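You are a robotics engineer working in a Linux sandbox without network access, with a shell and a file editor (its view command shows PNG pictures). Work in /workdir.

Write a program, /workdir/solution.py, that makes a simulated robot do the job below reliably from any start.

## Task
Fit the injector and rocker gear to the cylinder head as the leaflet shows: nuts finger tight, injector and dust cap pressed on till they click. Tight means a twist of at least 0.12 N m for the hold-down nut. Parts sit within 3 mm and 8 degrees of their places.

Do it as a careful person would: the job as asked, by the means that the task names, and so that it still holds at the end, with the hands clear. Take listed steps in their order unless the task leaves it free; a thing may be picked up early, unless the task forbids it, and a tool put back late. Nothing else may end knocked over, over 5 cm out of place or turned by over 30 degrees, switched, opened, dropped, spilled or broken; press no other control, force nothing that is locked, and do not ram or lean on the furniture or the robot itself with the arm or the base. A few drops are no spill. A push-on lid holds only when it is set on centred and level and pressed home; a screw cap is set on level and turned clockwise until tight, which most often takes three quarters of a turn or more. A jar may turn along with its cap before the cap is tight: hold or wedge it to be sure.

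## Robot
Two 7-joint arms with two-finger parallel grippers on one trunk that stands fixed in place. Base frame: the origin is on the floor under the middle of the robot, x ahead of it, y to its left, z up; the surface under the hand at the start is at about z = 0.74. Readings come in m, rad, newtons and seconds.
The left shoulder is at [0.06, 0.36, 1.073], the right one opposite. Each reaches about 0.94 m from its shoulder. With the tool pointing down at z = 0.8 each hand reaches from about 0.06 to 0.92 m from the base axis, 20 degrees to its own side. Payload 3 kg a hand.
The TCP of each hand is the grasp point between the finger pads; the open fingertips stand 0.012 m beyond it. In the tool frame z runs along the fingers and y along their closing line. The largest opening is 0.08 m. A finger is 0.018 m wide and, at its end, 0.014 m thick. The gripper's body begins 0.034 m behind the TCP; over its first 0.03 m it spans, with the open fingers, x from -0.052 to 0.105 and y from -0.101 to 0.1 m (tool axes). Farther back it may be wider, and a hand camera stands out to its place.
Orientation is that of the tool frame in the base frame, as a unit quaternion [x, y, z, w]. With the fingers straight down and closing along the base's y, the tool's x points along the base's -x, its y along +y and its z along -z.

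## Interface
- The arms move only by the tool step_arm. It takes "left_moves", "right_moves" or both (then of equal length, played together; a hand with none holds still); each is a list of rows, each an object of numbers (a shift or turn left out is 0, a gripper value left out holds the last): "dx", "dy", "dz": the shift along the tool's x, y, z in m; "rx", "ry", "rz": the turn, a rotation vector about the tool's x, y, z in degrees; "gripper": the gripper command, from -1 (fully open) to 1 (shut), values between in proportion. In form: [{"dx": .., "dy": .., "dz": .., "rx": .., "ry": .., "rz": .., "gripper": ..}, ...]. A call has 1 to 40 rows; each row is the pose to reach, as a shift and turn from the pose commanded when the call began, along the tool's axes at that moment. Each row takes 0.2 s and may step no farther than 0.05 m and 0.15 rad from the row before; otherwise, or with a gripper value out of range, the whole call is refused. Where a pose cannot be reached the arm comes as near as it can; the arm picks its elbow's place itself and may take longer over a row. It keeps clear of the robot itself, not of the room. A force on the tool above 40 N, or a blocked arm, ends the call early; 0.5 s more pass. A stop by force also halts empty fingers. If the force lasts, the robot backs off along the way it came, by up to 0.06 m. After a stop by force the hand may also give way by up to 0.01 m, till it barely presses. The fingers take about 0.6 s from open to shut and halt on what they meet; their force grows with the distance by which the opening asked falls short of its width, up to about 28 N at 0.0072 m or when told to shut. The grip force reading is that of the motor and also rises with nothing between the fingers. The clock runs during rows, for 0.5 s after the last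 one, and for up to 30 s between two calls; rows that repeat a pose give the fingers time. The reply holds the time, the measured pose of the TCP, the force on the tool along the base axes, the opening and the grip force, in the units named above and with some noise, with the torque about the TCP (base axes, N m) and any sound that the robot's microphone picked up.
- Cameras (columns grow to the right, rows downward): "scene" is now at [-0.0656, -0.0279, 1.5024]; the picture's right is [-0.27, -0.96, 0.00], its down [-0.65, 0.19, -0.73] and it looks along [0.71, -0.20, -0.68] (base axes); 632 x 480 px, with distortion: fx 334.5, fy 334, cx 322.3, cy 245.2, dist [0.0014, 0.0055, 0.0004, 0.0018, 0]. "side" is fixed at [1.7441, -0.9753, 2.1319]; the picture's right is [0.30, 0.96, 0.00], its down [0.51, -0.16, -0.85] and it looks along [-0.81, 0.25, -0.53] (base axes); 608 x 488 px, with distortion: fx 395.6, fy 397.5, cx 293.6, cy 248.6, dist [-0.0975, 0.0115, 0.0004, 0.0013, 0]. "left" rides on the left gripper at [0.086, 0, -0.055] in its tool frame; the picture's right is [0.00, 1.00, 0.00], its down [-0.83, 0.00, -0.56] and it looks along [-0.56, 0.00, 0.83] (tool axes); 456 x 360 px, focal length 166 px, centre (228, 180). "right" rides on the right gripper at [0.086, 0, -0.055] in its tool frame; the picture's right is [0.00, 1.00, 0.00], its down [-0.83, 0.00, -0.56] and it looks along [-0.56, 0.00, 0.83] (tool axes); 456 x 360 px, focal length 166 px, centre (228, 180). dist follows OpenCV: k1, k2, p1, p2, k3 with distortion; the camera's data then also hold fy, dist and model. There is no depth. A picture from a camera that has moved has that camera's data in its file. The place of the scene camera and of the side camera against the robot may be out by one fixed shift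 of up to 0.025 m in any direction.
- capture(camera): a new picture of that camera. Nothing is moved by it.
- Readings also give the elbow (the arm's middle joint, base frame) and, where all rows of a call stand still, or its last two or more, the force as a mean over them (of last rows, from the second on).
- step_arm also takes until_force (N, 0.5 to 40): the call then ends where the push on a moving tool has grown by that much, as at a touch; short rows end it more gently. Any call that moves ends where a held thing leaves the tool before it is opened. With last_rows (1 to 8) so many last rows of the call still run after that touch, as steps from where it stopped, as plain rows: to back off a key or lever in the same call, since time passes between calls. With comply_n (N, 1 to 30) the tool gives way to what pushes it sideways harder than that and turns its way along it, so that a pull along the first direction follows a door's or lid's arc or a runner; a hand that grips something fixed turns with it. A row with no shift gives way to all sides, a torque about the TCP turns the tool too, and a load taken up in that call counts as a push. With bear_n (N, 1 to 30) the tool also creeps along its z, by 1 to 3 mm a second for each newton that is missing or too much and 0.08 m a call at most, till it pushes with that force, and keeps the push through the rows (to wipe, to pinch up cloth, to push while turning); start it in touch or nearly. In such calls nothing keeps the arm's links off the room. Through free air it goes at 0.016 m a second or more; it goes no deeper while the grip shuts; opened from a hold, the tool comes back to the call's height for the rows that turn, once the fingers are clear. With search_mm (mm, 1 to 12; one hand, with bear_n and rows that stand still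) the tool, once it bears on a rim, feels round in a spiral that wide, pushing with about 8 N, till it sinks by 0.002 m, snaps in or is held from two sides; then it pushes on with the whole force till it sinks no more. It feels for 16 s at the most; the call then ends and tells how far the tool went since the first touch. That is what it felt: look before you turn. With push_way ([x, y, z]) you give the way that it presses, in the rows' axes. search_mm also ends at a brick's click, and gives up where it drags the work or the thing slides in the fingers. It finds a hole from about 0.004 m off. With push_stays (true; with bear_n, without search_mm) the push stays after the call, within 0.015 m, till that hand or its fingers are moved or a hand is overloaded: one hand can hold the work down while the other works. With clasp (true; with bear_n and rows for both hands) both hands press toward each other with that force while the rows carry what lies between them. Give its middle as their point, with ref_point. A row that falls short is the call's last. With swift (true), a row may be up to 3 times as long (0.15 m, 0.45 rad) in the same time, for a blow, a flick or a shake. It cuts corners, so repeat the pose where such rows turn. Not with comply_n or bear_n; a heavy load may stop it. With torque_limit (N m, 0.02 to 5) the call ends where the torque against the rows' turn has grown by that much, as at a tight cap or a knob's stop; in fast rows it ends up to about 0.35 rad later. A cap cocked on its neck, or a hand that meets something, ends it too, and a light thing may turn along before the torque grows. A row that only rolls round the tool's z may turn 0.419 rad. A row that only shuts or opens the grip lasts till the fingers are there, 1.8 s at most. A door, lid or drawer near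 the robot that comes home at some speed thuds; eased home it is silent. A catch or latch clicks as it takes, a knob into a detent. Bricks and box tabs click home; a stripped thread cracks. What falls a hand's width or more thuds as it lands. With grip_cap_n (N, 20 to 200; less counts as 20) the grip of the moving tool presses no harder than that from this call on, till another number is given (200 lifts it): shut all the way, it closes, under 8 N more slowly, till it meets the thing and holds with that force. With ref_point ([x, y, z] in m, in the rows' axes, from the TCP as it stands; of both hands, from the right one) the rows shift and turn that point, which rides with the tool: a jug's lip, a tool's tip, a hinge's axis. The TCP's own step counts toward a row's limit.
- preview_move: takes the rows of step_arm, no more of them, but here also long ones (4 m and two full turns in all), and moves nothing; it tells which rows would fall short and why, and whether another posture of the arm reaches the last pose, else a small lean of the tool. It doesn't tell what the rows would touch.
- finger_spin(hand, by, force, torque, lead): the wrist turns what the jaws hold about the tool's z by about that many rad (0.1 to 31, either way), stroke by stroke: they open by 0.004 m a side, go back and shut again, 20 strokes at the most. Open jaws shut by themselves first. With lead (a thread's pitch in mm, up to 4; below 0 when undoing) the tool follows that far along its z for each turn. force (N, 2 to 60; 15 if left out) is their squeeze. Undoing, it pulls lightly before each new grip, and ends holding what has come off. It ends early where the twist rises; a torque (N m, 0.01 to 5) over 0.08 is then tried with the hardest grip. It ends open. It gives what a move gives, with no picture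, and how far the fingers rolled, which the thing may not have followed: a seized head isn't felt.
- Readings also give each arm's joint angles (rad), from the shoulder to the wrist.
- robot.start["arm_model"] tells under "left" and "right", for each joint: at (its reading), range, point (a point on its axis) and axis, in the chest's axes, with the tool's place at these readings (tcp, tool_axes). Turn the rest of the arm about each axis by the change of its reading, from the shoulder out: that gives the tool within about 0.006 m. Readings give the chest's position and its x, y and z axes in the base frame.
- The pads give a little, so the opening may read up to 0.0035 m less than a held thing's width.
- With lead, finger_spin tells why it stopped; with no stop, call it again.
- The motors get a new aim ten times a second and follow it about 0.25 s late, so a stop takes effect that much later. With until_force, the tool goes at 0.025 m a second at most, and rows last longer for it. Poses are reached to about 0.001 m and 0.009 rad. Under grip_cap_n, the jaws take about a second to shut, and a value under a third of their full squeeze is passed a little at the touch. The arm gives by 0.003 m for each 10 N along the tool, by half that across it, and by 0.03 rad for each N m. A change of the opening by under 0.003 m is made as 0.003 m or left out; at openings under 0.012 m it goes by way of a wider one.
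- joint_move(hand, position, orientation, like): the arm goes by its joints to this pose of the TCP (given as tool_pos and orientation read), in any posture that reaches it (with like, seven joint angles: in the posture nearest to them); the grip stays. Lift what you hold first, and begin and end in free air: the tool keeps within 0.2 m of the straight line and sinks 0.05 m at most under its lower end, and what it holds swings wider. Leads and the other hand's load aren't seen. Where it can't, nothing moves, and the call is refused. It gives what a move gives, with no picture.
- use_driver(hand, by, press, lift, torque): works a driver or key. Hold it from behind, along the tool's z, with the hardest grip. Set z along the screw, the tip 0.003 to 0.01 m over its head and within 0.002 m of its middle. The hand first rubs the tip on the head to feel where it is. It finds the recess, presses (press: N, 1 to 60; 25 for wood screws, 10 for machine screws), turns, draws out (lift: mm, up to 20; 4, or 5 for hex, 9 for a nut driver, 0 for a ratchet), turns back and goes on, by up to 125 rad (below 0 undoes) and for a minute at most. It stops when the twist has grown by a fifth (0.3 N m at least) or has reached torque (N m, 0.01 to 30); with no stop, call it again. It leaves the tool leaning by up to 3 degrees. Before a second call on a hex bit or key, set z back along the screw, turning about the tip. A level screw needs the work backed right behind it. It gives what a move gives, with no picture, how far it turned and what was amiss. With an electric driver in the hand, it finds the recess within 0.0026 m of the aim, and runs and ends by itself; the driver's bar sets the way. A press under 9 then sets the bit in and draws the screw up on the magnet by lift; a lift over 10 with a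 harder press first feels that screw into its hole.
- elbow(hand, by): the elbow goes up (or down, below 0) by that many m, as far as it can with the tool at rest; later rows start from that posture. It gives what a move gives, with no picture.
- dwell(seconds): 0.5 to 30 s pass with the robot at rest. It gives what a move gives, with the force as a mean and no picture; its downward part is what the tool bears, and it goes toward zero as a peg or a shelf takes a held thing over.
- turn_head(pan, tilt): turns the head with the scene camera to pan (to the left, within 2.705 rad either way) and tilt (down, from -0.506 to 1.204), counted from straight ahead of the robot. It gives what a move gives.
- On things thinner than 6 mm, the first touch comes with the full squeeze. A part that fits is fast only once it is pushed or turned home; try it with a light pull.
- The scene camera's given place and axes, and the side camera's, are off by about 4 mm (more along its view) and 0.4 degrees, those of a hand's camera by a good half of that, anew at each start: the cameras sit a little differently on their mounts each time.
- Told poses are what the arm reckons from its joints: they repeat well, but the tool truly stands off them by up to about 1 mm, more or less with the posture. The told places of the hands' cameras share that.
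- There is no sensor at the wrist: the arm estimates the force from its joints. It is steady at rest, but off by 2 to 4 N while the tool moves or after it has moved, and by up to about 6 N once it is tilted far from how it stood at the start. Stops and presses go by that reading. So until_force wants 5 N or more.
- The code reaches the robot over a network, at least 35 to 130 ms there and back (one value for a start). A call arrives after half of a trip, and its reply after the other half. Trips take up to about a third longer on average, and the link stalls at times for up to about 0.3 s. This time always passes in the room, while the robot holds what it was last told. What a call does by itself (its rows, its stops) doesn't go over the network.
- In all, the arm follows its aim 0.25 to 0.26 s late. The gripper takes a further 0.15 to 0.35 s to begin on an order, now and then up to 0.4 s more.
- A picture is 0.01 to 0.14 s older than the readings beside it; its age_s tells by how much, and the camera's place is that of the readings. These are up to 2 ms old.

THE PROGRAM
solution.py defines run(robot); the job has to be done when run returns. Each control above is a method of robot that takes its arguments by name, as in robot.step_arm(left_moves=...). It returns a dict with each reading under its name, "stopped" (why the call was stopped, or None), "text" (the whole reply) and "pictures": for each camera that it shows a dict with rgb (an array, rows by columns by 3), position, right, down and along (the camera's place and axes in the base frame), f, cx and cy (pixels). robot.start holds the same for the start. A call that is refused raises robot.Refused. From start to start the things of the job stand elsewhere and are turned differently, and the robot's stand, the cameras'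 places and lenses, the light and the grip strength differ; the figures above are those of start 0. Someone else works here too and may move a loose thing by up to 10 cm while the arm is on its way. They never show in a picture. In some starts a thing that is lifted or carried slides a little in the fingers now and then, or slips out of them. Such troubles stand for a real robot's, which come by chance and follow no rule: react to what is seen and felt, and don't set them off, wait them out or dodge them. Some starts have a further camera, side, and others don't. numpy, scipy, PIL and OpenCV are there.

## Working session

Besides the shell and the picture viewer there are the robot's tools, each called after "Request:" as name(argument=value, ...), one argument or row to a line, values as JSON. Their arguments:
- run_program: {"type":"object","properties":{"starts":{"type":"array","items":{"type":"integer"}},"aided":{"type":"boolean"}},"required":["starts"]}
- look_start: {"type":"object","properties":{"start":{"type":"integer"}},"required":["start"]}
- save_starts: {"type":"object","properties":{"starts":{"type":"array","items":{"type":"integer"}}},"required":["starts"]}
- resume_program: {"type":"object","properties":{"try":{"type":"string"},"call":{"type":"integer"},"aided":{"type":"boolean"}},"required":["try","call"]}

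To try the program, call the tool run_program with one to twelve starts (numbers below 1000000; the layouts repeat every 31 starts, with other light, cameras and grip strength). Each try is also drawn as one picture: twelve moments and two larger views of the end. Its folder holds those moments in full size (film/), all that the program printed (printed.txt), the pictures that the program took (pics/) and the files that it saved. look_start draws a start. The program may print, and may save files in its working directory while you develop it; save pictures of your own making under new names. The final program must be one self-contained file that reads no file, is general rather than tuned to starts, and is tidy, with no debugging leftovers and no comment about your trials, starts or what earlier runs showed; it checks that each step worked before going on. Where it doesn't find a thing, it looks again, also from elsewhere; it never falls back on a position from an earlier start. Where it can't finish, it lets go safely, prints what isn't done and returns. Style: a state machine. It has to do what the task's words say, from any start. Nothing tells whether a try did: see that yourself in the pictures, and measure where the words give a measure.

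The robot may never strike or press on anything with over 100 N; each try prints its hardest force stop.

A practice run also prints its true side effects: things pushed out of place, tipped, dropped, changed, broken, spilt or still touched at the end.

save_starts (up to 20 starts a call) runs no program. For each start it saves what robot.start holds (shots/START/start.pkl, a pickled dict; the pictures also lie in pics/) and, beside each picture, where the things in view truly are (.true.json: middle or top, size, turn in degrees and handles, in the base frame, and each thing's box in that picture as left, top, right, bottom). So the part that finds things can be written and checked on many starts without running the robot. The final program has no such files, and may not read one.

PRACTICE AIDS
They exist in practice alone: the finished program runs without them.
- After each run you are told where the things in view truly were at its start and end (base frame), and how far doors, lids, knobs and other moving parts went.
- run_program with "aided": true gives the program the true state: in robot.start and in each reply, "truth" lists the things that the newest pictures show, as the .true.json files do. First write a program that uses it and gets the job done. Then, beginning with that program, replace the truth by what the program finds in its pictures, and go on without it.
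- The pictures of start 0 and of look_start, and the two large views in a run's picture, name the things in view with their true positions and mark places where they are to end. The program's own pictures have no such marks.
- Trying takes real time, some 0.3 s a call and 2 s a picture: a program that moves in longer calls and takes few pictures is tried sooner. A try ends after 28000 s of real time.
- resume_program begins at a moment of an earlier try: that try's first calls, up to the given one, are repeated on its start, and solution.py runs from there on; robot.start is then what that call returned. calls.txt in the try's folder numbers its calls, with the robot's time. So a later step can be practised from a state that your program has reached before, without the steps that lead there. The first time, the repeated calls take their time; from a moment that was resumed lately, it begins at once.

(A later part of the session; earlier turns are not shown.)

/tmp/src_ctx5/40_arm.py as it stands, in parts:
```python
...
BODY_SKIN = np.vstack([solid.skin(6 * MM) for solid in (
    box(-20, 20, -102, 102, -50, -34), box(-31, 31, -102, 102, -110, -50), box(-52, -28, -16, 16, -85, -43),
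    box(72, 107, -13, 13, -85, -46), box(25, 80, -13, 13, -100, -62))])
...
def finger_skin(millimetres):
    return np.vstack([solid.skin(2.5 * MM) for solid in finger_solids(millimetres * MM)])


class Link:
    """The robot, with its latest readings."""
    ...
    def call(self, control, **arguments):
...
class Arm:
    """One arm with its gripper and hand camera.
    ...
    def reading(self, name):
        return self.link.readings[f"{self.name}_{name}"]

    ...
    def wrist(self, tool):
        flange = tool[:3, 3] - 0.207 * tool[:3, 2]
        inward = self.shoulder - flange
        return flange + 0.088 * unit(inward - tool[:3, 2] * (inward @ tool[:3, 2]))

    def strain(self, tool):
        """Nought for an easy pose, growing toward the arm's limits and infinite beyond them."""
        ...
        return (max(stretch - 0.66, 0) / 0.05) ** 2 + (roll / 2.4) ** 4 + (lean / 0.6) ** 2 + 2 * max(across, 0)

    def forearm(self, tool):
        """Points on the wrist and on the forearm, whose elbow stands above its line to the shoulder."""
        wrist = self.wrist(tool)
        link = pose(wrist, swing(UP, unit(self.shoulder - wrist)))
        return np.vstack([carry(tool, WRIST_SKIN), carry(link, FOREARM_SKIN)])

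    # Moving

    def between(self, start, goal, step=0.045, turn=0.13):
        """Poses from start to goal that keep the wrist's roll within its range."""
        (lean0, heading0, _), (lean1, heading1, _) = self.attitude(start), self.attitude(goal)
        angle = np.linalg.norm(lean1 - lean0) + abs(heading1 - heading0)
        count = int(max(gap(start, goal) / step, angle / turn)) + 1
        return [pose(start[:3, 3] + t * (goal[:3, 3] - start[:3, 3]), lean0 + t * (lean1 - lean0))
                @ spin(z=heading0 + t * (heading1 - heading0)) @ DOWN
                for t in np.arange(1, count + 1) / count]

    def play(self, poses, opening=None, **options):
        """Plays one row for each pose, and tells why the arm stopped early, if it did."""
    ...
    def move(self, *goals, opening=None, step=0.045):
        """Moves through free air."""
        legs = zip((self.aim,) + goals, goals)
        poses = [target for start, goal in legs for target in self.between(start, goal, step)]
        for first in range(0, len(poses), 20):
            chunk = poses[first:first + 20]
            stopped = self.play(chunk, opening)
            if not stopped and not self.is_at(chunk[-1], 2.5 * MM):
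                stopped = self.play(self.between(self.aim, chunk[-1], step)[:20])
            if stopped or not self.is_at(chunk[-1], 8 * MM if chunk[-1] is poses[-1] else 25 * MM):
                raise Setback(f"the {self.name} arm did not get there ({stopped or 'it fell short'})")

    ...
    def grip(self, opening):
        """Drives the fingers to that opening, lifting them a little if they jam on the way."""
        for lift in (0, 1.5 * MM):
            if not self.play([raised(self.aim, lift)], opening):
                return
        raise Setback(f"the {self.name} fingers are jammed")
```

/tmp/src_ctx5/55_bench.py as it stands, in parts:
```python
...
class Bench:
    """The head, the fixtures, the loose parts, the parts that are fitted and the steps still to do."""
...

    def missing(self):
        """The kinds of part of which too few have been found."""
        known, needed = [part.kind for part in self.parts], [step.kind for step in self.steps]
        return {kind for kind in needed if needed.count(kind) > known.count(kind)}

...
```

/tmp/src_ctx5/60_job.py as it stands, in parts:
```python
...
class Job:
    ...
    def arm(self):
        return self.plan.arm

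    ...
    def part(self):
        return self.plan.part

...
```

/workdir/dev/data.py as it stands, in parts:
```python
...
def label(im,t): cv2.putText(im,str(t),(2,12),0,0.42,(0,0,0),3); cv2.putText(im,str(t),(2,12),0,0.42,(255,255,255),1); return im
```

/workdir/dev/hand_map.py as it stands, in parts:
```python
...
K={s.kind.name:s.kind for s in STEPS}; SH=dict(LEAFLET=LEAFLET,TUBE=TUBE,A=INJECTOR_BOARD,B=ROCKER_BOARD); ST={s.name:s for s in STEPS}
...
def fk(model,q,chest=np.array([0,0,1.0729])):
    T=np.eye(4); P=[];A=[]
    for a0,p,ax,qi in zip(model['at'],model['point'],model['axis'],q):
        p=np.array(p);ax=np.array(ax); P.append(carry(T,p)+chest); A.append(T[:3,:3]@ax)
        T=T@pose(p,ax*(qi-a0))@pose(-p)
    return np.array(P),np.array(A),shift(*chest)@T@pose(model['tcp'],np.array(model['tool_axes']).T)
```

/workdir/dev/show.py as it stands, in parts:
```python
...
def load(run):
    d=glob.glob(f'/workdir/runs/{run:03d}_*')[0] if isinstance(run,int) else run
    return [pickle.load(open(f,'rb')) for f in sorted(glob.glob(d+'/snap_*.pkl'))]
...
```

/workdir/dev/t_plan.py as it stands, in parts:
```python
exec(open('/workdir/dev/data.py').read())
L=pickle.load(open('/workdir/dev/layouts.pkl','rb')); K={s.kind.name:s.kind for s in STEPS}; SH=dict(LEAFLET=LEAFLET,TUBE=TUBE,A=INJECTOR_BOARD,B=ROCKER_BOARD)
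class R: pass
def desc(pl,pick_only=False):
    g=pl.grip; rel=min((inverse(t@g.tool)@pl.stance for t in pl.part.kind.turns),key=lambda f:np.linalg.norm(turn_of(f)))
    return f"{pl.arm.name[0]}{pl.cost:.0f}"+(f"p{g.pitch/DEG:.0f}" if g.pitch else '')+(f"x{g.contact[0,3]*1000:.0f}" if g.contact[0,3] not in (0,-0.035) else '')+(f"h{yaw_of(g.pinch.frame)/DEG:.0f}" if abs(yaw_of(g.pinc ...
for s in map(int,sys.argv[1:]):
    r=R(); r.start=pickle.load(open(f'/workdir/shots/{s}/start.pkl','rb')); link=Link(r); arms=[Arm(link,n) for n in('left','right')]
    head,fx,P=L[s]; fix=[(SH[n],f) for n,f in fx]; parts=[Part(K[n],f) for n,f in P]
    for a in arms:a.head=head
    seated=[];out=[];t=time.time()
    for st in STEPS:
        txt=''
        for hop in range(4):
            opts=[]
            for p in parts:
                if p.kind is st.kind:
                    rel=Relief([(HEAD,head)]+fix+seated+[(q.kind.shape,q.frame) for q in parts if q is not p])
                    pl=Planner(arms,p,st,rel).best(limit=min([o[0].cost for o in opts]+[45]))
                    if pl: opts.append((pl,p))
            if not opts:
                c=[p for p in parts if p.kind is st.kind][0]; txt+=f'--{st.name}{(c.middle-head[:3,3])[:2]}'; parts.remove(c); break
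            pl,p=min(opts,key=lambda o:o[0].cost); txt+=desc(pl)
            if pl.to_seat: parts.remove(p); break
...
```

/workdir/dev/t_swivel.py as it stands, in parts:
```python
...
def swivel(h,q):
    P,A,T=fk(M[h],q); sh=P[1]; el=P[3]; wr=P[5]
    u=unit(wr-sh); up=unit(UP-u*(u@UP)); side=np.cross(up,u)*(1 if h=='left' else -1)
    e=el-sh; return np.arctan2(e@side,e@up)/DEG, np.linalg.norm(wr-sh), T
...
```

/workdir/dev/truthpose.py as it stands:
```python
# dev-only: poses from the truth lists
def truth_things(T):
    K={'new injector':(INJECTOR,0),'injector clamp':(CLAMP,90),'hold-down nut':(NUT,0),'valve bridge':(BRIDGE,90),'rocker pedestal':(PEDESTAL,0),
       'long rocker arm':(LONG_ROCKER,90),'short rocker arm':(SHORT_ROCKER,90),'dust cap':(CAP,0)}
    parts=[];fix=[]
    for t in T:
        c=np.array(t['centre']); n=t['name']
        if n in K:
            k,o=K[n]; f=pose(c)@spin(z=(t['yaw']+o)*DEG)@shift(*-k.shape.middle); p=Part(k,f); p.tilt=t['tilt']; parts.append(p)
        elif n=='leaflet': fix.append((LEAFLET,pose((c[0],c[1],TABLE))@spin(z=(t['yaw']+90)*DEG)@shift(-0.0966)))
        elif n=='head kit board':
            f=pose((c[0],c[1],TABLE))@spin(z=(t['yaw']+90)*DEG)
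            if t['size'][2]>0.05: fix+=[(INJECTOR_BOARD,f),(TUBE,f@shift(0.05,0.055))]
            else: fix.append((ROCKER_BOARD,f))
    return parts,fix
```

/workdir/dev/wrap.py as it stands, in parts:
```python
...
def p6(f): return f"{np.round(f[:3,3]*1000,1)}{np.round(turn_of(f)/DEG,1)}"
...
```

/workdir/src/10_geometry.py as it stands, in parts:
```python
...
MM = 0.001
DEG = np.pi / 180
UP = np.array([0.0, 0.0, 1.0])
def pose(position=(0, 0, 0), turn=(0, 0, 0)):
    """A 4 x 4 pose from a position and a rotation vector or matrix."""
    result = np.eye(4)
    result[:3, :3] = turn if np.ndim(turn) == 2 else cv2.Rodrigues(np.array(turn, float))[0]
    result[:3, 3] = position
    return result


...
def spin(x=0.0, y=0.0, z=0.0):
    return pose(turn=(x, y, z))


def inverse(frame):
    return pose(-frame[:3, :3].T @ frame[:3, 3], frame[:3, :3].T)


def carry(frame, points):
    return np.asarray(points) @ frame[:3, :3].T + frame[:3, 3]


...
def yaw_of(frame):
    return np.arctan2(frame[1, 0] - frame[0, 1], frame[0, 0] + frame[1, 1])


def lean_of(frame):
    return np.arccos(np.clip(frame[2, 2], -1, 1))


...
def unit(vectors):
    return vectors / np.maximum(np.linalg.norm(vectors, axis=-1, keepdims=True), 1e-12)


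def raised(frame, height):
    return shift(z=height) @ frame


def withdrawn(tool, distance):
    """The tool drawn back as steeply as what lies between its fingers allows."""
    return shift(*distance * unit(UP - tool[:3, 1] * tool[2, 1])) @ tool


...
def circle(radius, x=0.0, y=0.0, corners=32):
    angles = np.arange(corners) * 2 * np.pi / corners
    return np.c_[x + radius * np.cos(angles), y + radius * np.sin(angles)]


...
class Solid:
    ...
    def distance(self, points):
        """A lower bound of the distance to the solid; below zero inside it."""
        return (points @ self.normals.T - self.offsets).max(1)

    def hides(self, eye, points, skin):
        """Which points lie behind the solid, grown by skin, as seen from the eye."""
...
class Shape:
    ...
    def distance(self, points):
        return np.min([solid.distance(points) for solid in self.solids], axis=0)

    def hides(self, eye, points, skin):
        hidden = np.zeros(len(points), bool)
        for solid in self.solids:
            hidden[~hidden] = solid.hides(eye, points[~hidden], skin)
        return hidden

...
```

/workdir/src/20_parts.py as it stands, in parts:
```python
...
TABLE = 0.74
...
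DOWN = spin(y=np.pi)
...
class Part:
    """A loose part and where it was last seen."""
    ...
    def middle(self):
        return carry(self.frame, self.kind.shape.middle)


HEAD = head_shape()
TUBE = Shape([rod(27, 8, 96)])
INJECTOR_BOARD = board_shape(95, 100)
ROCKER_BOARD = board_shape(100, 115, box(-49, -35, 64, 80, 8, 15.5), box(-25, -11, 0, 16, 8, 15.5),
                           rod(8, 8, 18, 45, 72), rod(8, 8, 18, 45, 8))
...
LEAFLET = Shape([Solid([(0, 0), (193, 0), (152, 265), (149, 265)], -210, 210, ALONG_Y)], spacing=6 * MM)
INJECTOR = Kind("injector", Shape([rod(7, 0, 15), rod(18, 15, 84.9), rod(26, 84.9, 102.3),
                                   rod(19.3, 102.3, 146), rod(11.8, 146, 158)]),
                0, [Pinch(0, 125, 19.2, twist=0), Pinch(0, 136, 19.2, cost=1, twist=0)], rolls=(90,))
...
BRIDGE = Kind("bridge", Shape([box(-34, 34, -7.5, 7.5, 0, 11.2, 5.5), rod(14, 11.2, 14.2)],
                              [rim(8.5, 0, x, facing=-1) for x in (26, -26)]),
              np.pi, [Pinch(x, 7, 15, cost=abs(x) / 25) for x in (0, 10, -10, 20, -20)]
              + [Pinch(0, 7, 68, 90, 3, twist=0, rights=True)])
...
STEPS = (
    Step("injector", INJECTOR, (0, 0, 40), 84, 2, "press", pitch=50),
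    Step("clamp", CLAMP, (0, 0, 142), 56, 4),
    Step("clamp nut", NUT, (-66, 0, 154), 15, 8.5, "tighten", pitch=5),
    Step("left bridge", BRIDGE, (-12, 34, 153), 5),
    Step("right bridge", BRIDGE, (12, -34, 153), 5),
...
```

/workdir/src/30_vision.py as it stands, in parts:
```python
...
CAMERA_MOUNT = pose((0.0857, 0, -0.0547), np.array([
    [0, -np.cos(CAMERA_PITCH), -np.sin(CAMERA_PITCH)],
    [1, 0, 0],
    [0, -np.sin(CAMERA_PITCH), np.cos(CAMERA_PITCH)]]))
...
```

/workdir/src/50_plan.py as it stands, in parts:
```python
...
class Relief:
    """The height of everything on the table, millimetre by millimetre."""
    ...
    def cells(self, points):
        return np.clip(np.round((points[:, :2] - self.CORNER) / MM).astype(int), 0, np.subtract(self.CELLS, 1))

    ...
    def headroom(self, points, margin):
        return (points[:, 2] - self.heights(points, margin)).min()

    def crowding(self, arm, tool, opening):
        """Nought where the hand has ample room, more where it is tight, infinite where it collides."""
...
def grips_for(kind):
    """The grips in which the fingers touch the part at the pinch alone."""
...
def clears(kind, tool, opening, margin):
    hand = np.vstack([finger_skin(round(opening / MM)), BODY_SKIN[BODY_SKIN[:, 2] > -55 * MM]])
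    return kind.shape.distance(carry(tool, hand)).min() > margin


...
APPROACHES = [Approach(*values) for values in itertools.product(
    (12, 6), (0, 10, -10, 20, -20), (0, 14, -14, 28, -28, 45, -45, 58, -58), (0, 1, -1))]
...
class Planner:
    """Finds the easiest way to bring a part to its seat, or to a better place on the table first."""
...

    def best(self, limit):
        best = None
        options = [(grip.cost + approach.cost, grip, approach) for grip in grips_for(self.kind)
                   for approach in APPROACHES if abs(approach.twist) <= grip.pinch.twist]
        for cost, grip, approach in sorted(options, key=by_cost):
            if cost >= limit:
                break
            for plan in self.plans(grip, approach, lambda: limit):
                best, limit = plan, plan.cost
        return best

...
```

```bash
cd /workdir; cat /tmp/p0.txt | tail -2; python3 - <<'EOF'
def sub(path, old, new, count=1):
    s=open(path).read(); assert s.count(old)>=1, (path, old); open(path,'w').write(s.replace(old,new,count))
sub('src/50_plan.py','''    def best(self, limit):
        best = None
        options = [(grip.cost + approach.cost, grip, approach) for grip in grips_for(self.kind)
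                   for approach in APPROACHES if''','''    def best(self, limit, approaches=APPROACHES):
        best = None
        options = [(grip.cost + approach.cost, grip, approach) for grip in grips_for(self.kind)
                   for approach in approaches if''')
sub('src/55_bench.py','''    def missing(self):''','''    def outlook(self, part):
        """The last step that takes such a part, and all else that will stand on the table by then."""
        index = max(index for index, step in enumerate(STEPS) if step.kind is part.kind)
        later = [step.kind for step in STEPS[index + 1:]]
        return STEPS[index], ([(HEAD, self.head), *self.fixtures.items()]
                              + [(step.kind.shape, self.head @ step.seat) for step in STEPS[:index]]
                              + [(other.kind.shape, other.frame) for other in self.parts if other.kind in later])

    def missing(self):''')
open('src/57_rake.py','w').write('''

# ---------------------------------------------------------------- parts that no hand can reach

class Rake:
    """Pushes a part out from behind the head, stroke by stroke, with the injector as a longer finger."""

    STROKE, RUN_UP, LIFT = 30 * MM, 11 * MM, 25 * MM
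    ATTITUDES = [spin(*lean * DEG * way, 0) @ spin(z=heading * DEG) for lean in (0, 10, 20, 30, 40)
                 for way in circle(1, corners=12 if lean else 1) for heading in range(0, 360, 20)]

    def __init__(self, arms, bench, part):
        step, bodies = bench.outlook(part)
        self.part, self.relief, self.head = part, Relief(bench.bodies(part)), bench.head
        self.planner = Planner(arms, Part(part.kind, part.frame), step, Relief(bodies))
        self.goal, self.strokes = None, 0

    def plan_from(self, frame, limit=14, approaches=APPROACHES[:1]):
        """A way to fit the part from that pose, when its turn has come."""
        self.planner.part.frame = frame
        return self.planner.best(limit, approaches)

    def is_needed(self):
        frame = self.part.frame
        return lean_of(frame) < 0.1 and not self.plan_from(frame) and not self.plan_from(frame, 25, APPROACHES)

    def find_goal(self, arm, held):
        """The nearest place where a hand can take the part, and to which the arm can push it in a line."""
        ways = np.c_[circle(self.STROKE, corners=24), np.zeros(24)]
        for count in range(8):
            ways = [way for way in ways if self.stroke(arm, held, pose(count * way) @ self.part.frame, way)]
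            plans = [(self.plan_from(pose((count + 1) * way) @ self.part.frame), way) for way in ways]
            if any(plan for plan, _ in plans):
                way = min(((plan.cost, way) for plan, way in plans if plan), key=by_cost)[1]
                return self.part.middle + (count + 1.5) * way
        return None

    def stroke(self, arm, held, frame, way):
        """The tool's poses before and after it pushes the part from that pose along the way, if it can."""
        kind, ahead = self.part.kind, unit(way)
        skin, centre = carry(frame, kind.skin), carry(frame, kind.centre)
        if min(self.relief.headroom(skin + share * way, 3) for share in (0.5, 1)) < -3 * MM:
            return None
        in_line = np.abs((skin - centre) @ np.cross(UP, ahead)) < 4 * MM
        touch = centre + ahead * (((skin[in_line] - centre) @ ahead).min() - 3.5 * MM)
        touch[2] = skin[:, 2].min() + 5 * MM
        tips, back = (pose(touch - self.RUN_UP * ahead), pose(touch + way)), inverse(held)
        options = [(arm.strain(tips[0] @ attitude @ back) + 2 * lean_of(attitude), attitude)
                   for attitude in self.ATTITUDES]
        for cost, attitude in sorted(options, key=by_cost):
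            if cost == np.inf:
                break
            first, last = (tip @ attitude for tip in tips)
            if arm.strain(last @ back) < np.inf and self.is_free(arm, held, first, last, frame) \\
                    and self.shows(raised(last @ back, self.LIFT), held, centre + way):
                return first @ back, last @ back
        return None

    def is_free(self, arm, held, first, last, frame):
        """Whether the injector and the hand have room all along a stroke, and come down clear of the part."""
        places = (first, last, pose((last - first)[:3, 3] / 2) @ first)
        return (all(self.relief.crowding(arm, place @ inverse(held), INJECTOR.pinches[0].width) < np.inf
                    and self.relief.headroom(carry(place, INJECTOR.skin), 3) > 1 * MM for place in places)
                and all(self.part.kind.shape.distance(carry(inverse(frame) @ raised(first, height), INJECTOR.skin)).min()
                        > 3 * MM for height in (0, 8 * MM)))

    def shows(self, tool, held, point):
        """Whether the hand's camera sees the point past the head and the injector."""
        eye = (tool @ CAMERA_MOUNT)[:3, 3]
        return not any(shape.hides(carry(inverse(frame), eye), carry(inverse(frame), [point]), 6 * MM)[0]
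                       for shape, frame in ((HEAD, self.head), (INJECTOR.shape, tool @ held)))
''')
open('dev/t_rake.py','w').write('''exec(open('/workdir/dev/data.py').read())
L=pickle.load(open('/workdir/dev/layouts.pkl','rb')); K={s.kind.name:s.kind for s in STEPS}; SH=dict(LEAFLET=LEAFLET,TUBE=TUBE,A=INJECTOR_BOARD,B=ROCKER_BOARD)
class R: pass
for s in map(int,sys.argv[1:]):
    r=R(); r.start=pickle.load(open(f'/workdir/shots/{s}/start.pkl','rb')); link=Link(r); arms=[Arm(link,n) for n in('left','right')]
    head,fx,P=L[s]; b=Bench(); b.head=head; b.fixtures={SH[n]:f for n,f in fx}; b.parts=[Part(K[n],f) for n,f in P]
    for a in arms:a.head=head
    inj=[p for p in b.parts if p.kind is INJECTOR][0]; t=time.time()
    plans=[Planner([a],inj,STEPS[0],Relief(b.bodies(inj))).best(45) for a in arms]
    print(s,'head',head[:2,3],[(p.arm.name,round(p.cost),round(p.grip.pitch/DEG)) for p in plans if p])
    b.parts.remove(inj)
    for p in b.parts:
        if (p.middle-head[:3,3])[0]<0.1 or abs((p.middle-head[:3,3])[1])>0.25: continue
        t=time.time(); rk=Rake(arms,b,p); need=rk.is_needed(); print('  ',p.kind.name,(p.middle-head[:3,3])[:2],need,f'{time.time()-t:.0f}s',flush=True)
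        if need:
            for pl in plans:
                if pl:
                    t=time.time(); held=inverse(pl.grip.tool); g=rk.find_goal(pl.arm,held)
                    txt=''
                    if g is not None:
                        st=rk.stroke(pl.arm,held,p.frame,unit(g-p.middle)*Rake.STROKE); txt=f'lean {lean_of(st[0]@held)/DEG:.0f} heading {yaw_of(st[0]@DOWN)/DEG:.0f} strain {pl.arm.strain(st[0]):.1f}'
                    print('     ',pl.arm.name,None if g is None else (g-p.middle)[:2]*1000,txt,f'{time.time()-t:.0f}s',flush=True)
''')
EOF
(python3 dev/t_rake.py 1 2 6 > /tmp/p0.txt 2>&1 &) ; timeout 560 python3 dev/t_rake.py 14 22 26 > /tmp/p1.txt 2>&1; sleep 25; cat /tmp/p0.txt /tmp/p1.txt
```

```text
14 r0 r2 r0 r2p-4x-20 r14p-24h90d1O>r1p4x20 r1 r2 r10p-24x25~10 r0 --right rocker nut[0.21 0.06] l27p-103d-1>(108)r13p66>(32)r0 (56s)
15 l1 l5~28 l1 r2p-4x-20 r2p4x20 r11p-24>r1p-4 r10p4x25~10>r1p-4 r2x-25 l6p-4 r11p-24d1~14>r0 l1 (20s)
1 head [ 0.69 -0.06] [('left', 1, 0), ('right', 21, -45)]
   long rocker [ 0.13 -0.17] False 0s
   nut [0.18 0.11] True 11s
      left [-74.25  74.25] lean 20 heading -60 strain 0.9 7s
      right None  1s
2 head [ 0.69 -0.06] [('left', 1, 0), ('right', 21, -45)]
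   bridge [ 0.22 -0.11] True 18s
      left None  1s
      right [-37.5  -64.95] lean 0 heading 20 strain 1.9 6s
   nut [0.13 0.25] False 1s
   nut [0.12 0.16] False 1s
6 head [ 0.64 -0.11] [('left', 1, 0), ('right', 8, -4)]
   dust cap [0.2  0.03] True 7s
      left None  13s
      right [-67.5  116.91] lean 10 heading 40 strain 0.6 21s
   nut [0.15 0.03] True 13s
14 head [ 0.64 -0.31] [('left', 16, -35), ('right', 0, 0)]
   long rocker [ 0.2  -0.12] False 2s
   nut [0.21 0.06] True 13s
      left None  1s
      right [-52.5   90.93] lean 10 heading 60 strain 0.1 9s
22 head [ 0.64 -0.06] [('left', 0, 0), ('right', 17, -35)]
   bridge [ 0.18 -0.1 ] False 1s
   nut [0.17 0.01] True 14s
      left [  0. 135.] lean 20 heading -140 strain 0.7 8s
      right [  0. 135.] lean 30 heading -43 strain 0.7 10s
26 head [ 0.64 -0.06] [('left', 0, 0), ('right', 9, -4)]
   clamp [0.12 0.22] False 2s
   bridge [ 0.29 -0.15] False 1s
   dust cap [0.14 0.09] True 9s
      left [ 0. 45.] lean 10 heading -100 strain 0.1 5s
      right [ 0. 45.] lean 10 heading 20 strain 0.3 4s
```

```bash
cd /workdir; sleep 20; cat /tmp/p0.txt | tail -6; cat > dev/t_top.py <<'EOF'
exec(open('/workdir/dev/hand_map.py').read())
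L=pickle.load(open('/workdir/dev/layouts.pkl','rb')); ims=[]
for s in map(int,sys.argv[1:]):
    head,fx,P=L[s]; b=Bench(); b.head=head; b.fixtures={SH[n]:f for n,f in fx}; b.parts=[Part(K[n],f) for n,f in P]
    rel=Relief(b.bodies()); H=rel.grown[0]*rel.STEP; c=rel.cells(np.array([head[:3,3]+(0.1,0,0)]))[0]; half=280
    im=H[c[0]-half:c[0]+half,c[1]-half:c[1]+half][::-1,::-1]; im=cv2.applyColorMap(np.clip(np.sqrt(np.maximum(im-TABLE,0)/0.27)*255,0,255).astype(np.uint8),cv2.COLORMAP_TURBO)[:,:,::-1].copy()
    ims.append(label(cv2.resize(im,(400,400),interpolation=cv2.INTER_AREA),s))
from PIL import Image
Image.fromarray(np.vstack([np.hstack(ims[:3]),np.hstack(ims[3:6])])).save('/workdir/view/a.png')
EOF
python3 dev/t_top.py 1 2 6 14 22 26
```

```text
   dust cap [0.2  0.03] True 7s
      left None  13s
      right [-67.5  116.91] lean 10 heading 40 strain 0.6 21s
   nut [0.15 0.03] True 13s
      left [  0. 165.] lean 20 heading 0 strain 0.7 7s
      right [  34.94 -130.4 ] lean 10 heading 160 strain 0.8 8s
```

View /workdir/view/a.png

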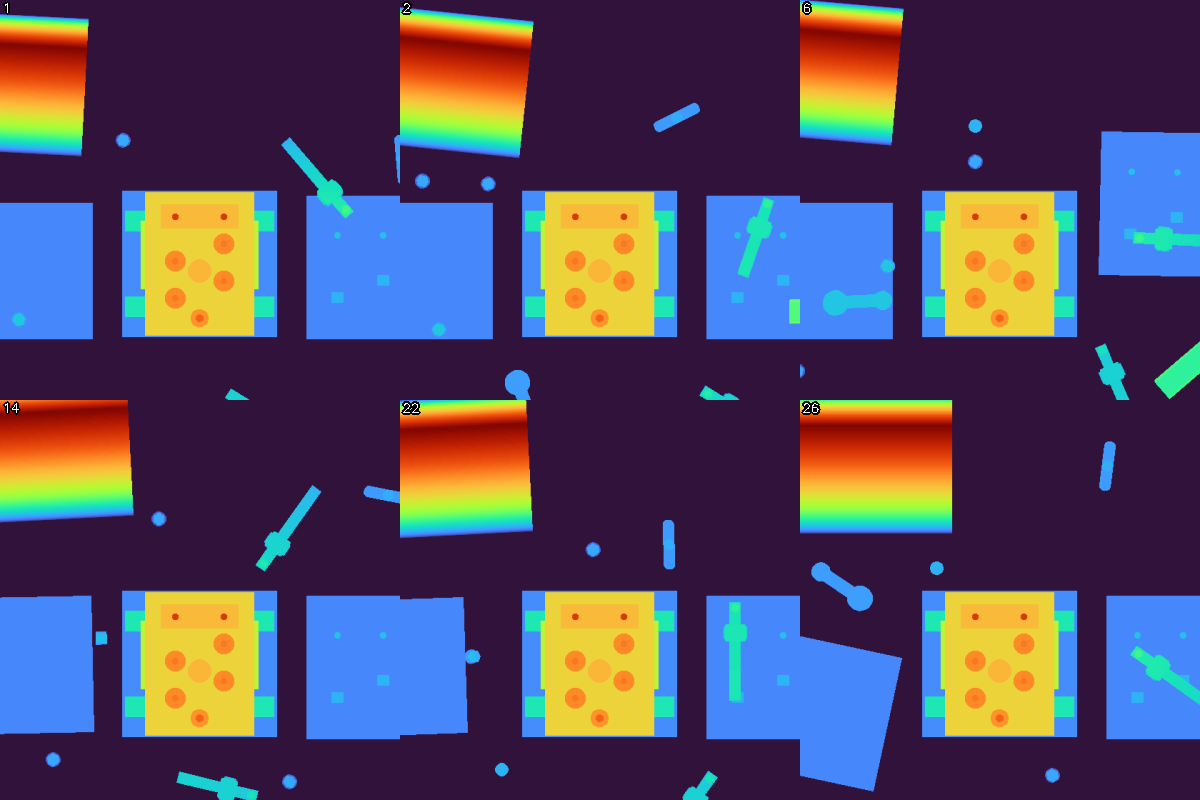

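```bash
cd /workdir; cat > dev/t_why2.py <<'EOF'
exec(open('/workdir/dev/hand_map.py').read())
import collections
L=pickle.load(open('/workdir/dev/layouts.pkl','rb')); s=2
class R: pass
r=R(); r.start=pickle.load(open(f'/workdir/shots/{s}/start.pkl','rb')); link=Link(r); arms=[Arm(link,n) for n in('left','right')]
head,fx,P=L[s]; b=Bench(); b.head=head; b.fixtures={SH[n]:f for n,f in fx}; b.parts=[Part(K[n],f) for n,f in P]
p=max((p for p in b.parts if p.kind is BRIDGE),key=lambda p:p.middle[0]); st,bod=b.outlook(p); rel=Relief(bod); arm=arms[1]; out=[]
for g in grips_for(BRIDGE):
  for a in APPROACHES:
    if abs(a.twist)>g.pinch.twist or abs(g.pitch)>0.9: continue
    stance,op=a.stance(BRIDGE,g)
    for t in BRIDGE.turns:
        pick=p.frame@t@stance
        if arm.strain(pick)==np.inf or abs(pick[2,1])>0.45: continue
        f=rel.headroom(carry(pick,finger_skin(round(op/MM))),1); bd=rel.headroom(carry(pick,BODY_SKIN),4); fa=rel.headroom(arm.forearm(pick),15)
        out.append((min(f-1.7*MM,bd-2.5*MM,fa-0.01)*1000,f*1000,bd*1000,fa*1000,g.pitch/DEG,g.contact[0,3]*1000,g.depth*1000,a.roll/DEG,a.twist/DEG,a.aside,arm.strain(withdrawn(pick,0.05)),clears(BRIDGE,stance,op,1.5*MM)))
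print(len(out)); 
for o in sorted(out,reverse=True)[:12]: print(np.array(o))
EOF
python3 dev/t_why2.py
```

```text
6819
[-5.85 -4.15 24.87 17.   24.    0.   -1.   10.   58.    0.    1.76  1.  ]
[ -5.85  -4.15  -0.09  17.   -24.     0.    -1.   -10.    58.     0.     1.23   1.  ]
[-5.87 -4.17 25.17 17.43 24.    0.   -1.   10.   58.   -1.    1.77  1.  ]
[ -5.87  -4.17   0.21  17.43 -24.     0.    -1.   -10.    58.     1.     1.24   1.  ]
[-6.17 -4.47 24.87 17.   24.    0.   -1.   10.   58.    1.    1.76  1.  ]
[-6.17 -4.47 24.87 17.   24.    0.   -1.   10.   58.    0.    1.76  1.  ]
[-6.17 -4.47 24.87 17.   24.    0.   -1.   10.   58.   -1.    1.76  1.  ]
[ -6.17  -4.47  -0.09  17.   -24.     0.    -1.   -10.    58.     1.     1.23   1.  ]
[ -6.17  -4.47  -0.09  17.   -24.     0.    -1.   -10.    58.     0.     1.23   1.  ]
[ -6.17  -4.47  -0.09  17.   -24.     0.    -1.   -10.    58.    -1.     1.23   1.  ]
[-6.47 -4.77 24.57 27.17 24.    0.   -1.   10.   58.    1.    1.75  1.  ]
[ -6.47  -4.77  -0.39  27.17 -24.     0.    -1.   -10.    58.    -1.     1.22   1.  ]
```

```bash
cd /workdir; grep -v "^  #" runs/019_start8/log.txt | cut -c1-150; python3 - <<'EOF'
def sub(path, old, new, count=1):
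    s=open(path).read(); assert s.count(old)>=1, (path, old); open(path,'w').write(s.replace(old,new,count))
sub('src/40_arm.py','''    # Moving

''','''    def swivel(self):
        """The angle by which the elbow stands off the upright plane through shoulder and wrist."""
        line = unit(self.wrist(self.tool) - self.shoulder)
        elbow, upward = (unit(way - line * (way @ line)) for way in (self.reading("elbow") - self.shoulder, UP))
        return np.arccos(np.clip(elbow @ upward, -1, 1))

    def is_wound_up(self):
        """Whether the upper arm has rolled over, which leaves the shoulder little range."""
        return abs(self.reading("joint angles")[2]) > np.pi / 2

    # Moving

    def unwind(self):
        """Takes the usual posture again, at the arm's place of rest."""
        self.link.call("joint_move", hand=self.name, position=self.rest[:3, 3].tolist(), orientation=[0, 1, 0, 0],
                       like=[0.5 * self.side, -0.5, 0, 2.5, 0, 1, 0])
        self.aim = self.tool

''')
sub('src/40_arm.py','''            stopped = self.play(chunk, opening)
            if not stopped''','''            stopped = self.play(chunk, opening)
            if not stopped and len(chunk) > 4 and self.swivel() > 20 * DEG:
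                self.link.call("elbow", hand=self.name, by=0.4)
            if not stopped''')
EOF
python3 - <<'EOF'
exec(open('/workdir/dev/hand_map.py').read())
S=pickle.load(open('/workdir/shots/0/start.pkl','rb')); M=S['arm_model']
for h,side in(('left',1),('right',-1)):
    P,A,T=fk(M[h],[0.5*side,-0.5,0,2.5,0,1,0]); print(h,p6(T),P[3], np.round(M[h]['range'],2).tolist())
EOF
```

```text
lap t=23.5 sw=48 q=[0.522, -1.009, -0.724, 2.489, -0.595, 1.534, 0.112] off=[ 0.3  0.9 -0.1]
lap t=44.8 sw=83 q=[0.997, -1.442, -0.836, 2.426, -0.895, 1.918, 0.452] off=[ 0.9  0.6 -0.1]
lap t=64.8 sw=84 q=[1.009, -1.464, -0.836, 2.429, -0.909, 1.927, 0.464] off=[ 1.3  0.8 -1.3]
lap t=84.5 sw=83 q=[0.995, -1.449, -0.838, 2.433, -0.899, 1.915, 0.457] off=[ 1.   0.9 -1.6]
far t=88.0 sw=70 q=[2.402, -1.086, -1.644, 1.302, -1.082, 1.627, 0.562] off=[ 0.9 -1.2  0.6]
elbow t=89.8 sw=24 q=[2.731, -0.593, -2.464, 1.358, -0.363, 1.314, 0.274] off=[ 0.9 -1.3  0.2]
elbow down t=91.8 sw=83 q=[2.409, -1.246, -1.463, 1.288, -1.279, 1.754, 0.602] off=[ 0.9 -1.9  0.4]
rest t=95.3 sw=84 q=[1.007, -1.464, -0.838, 2.429, -0.906, 1.932, 0.464] off=[ 0.1  0.3 -2.1]
far t=98.1 sw=71 q=[2.41, -1.096, -1.635, 1.29, -1.091, 1.644, 0.564] off=[ 0.5 -0.1  0.8]
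elbow t=99.9 sw=25 q=[2.721, -0.6, -2.442, 1.354, -0.379, 1.321, 0.286] off=[0.9 0.3 0.9]
rest t=102.8 sw=30 q=[1.953, 0.834, -2.604, 2.52, 0.405, 1.396, -0.885] off=[ 0.   0.4 -2. ]
elbow t=103.9 sw=19 q=[2.18, 0.754, -2.768, 2.527, 0.264, 1.344, -0.744] off=[ 0.1  0.1 -1.5]
far t=106.8 sw=38 q=[2.564, -0.719, -2.168, 1.333, -0.581, 1.388, 0.382] off=[0.8 0.2 0.6]
elbow t=108.0 sw=23 q=[2.747, -0.59, -2.48, 1.354, -0.354, 1.314, 0.272] off=[1.1 0.6 0.7]
lean t=109.6 sw=28 q=[2.194, -0.574, -2.281, 1.721, -0.553, 0.475, 0.122] off=[ 0.4  0.5 -0.3]
elbow t=110.8 sw=14 q=[2.466, -0.456, -2.606, 1.744, -0.185, 0.415, -0.106] off=[ 0.7  0.6 -0.7]
lean x t=113.2 sw=5 q=[2.262, 0.157, -2.351, 2.513, -0.93, 0.902, 0.571] off=[ 0.8  1.3 -1. ]
elbow t=114.0 sw=5 q=[2.262, 0.157, -2.351, 2.512, -0.927, 0.904, 0.567] off=[ 0.8  1.1 -1. ]
rest t=116.0 sw=22 q=[2.108, 0.78, -2.717, 2.529, 0.316, 1.354, -0.798] off=[ 0.6  0.4 -1.2]
joint t=121.3 sw=10 q=[-0.225, -0.716, -0.209, 2.534, -0.145, 1.314, -0.347] off=[ 0.6  0.5 -0.5]
left [ 429.2  158.3 1112.5][ 42.6 166.8  -3. ] [-0.01  0.4   1.39] [[-2.86, 2.86], [-1.73, 1.73], [-2.86, 2.86], [0.1, 3.04], [-2.86, 2.86], [-0.58, 3.12], [-3.65, 2.08]]
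right [ 429.1 -561.8 1112.5][ 42.6 166.8  -3. ] [-0.01 -0.32  1.39] [[-2.86, 2.86], [-1.73, 1.73], [-2.86, 2.86], [0.1, 3.04], [-2.86, 2.86], [-0.58, 3.12], [-3.65, 2.08]]
```

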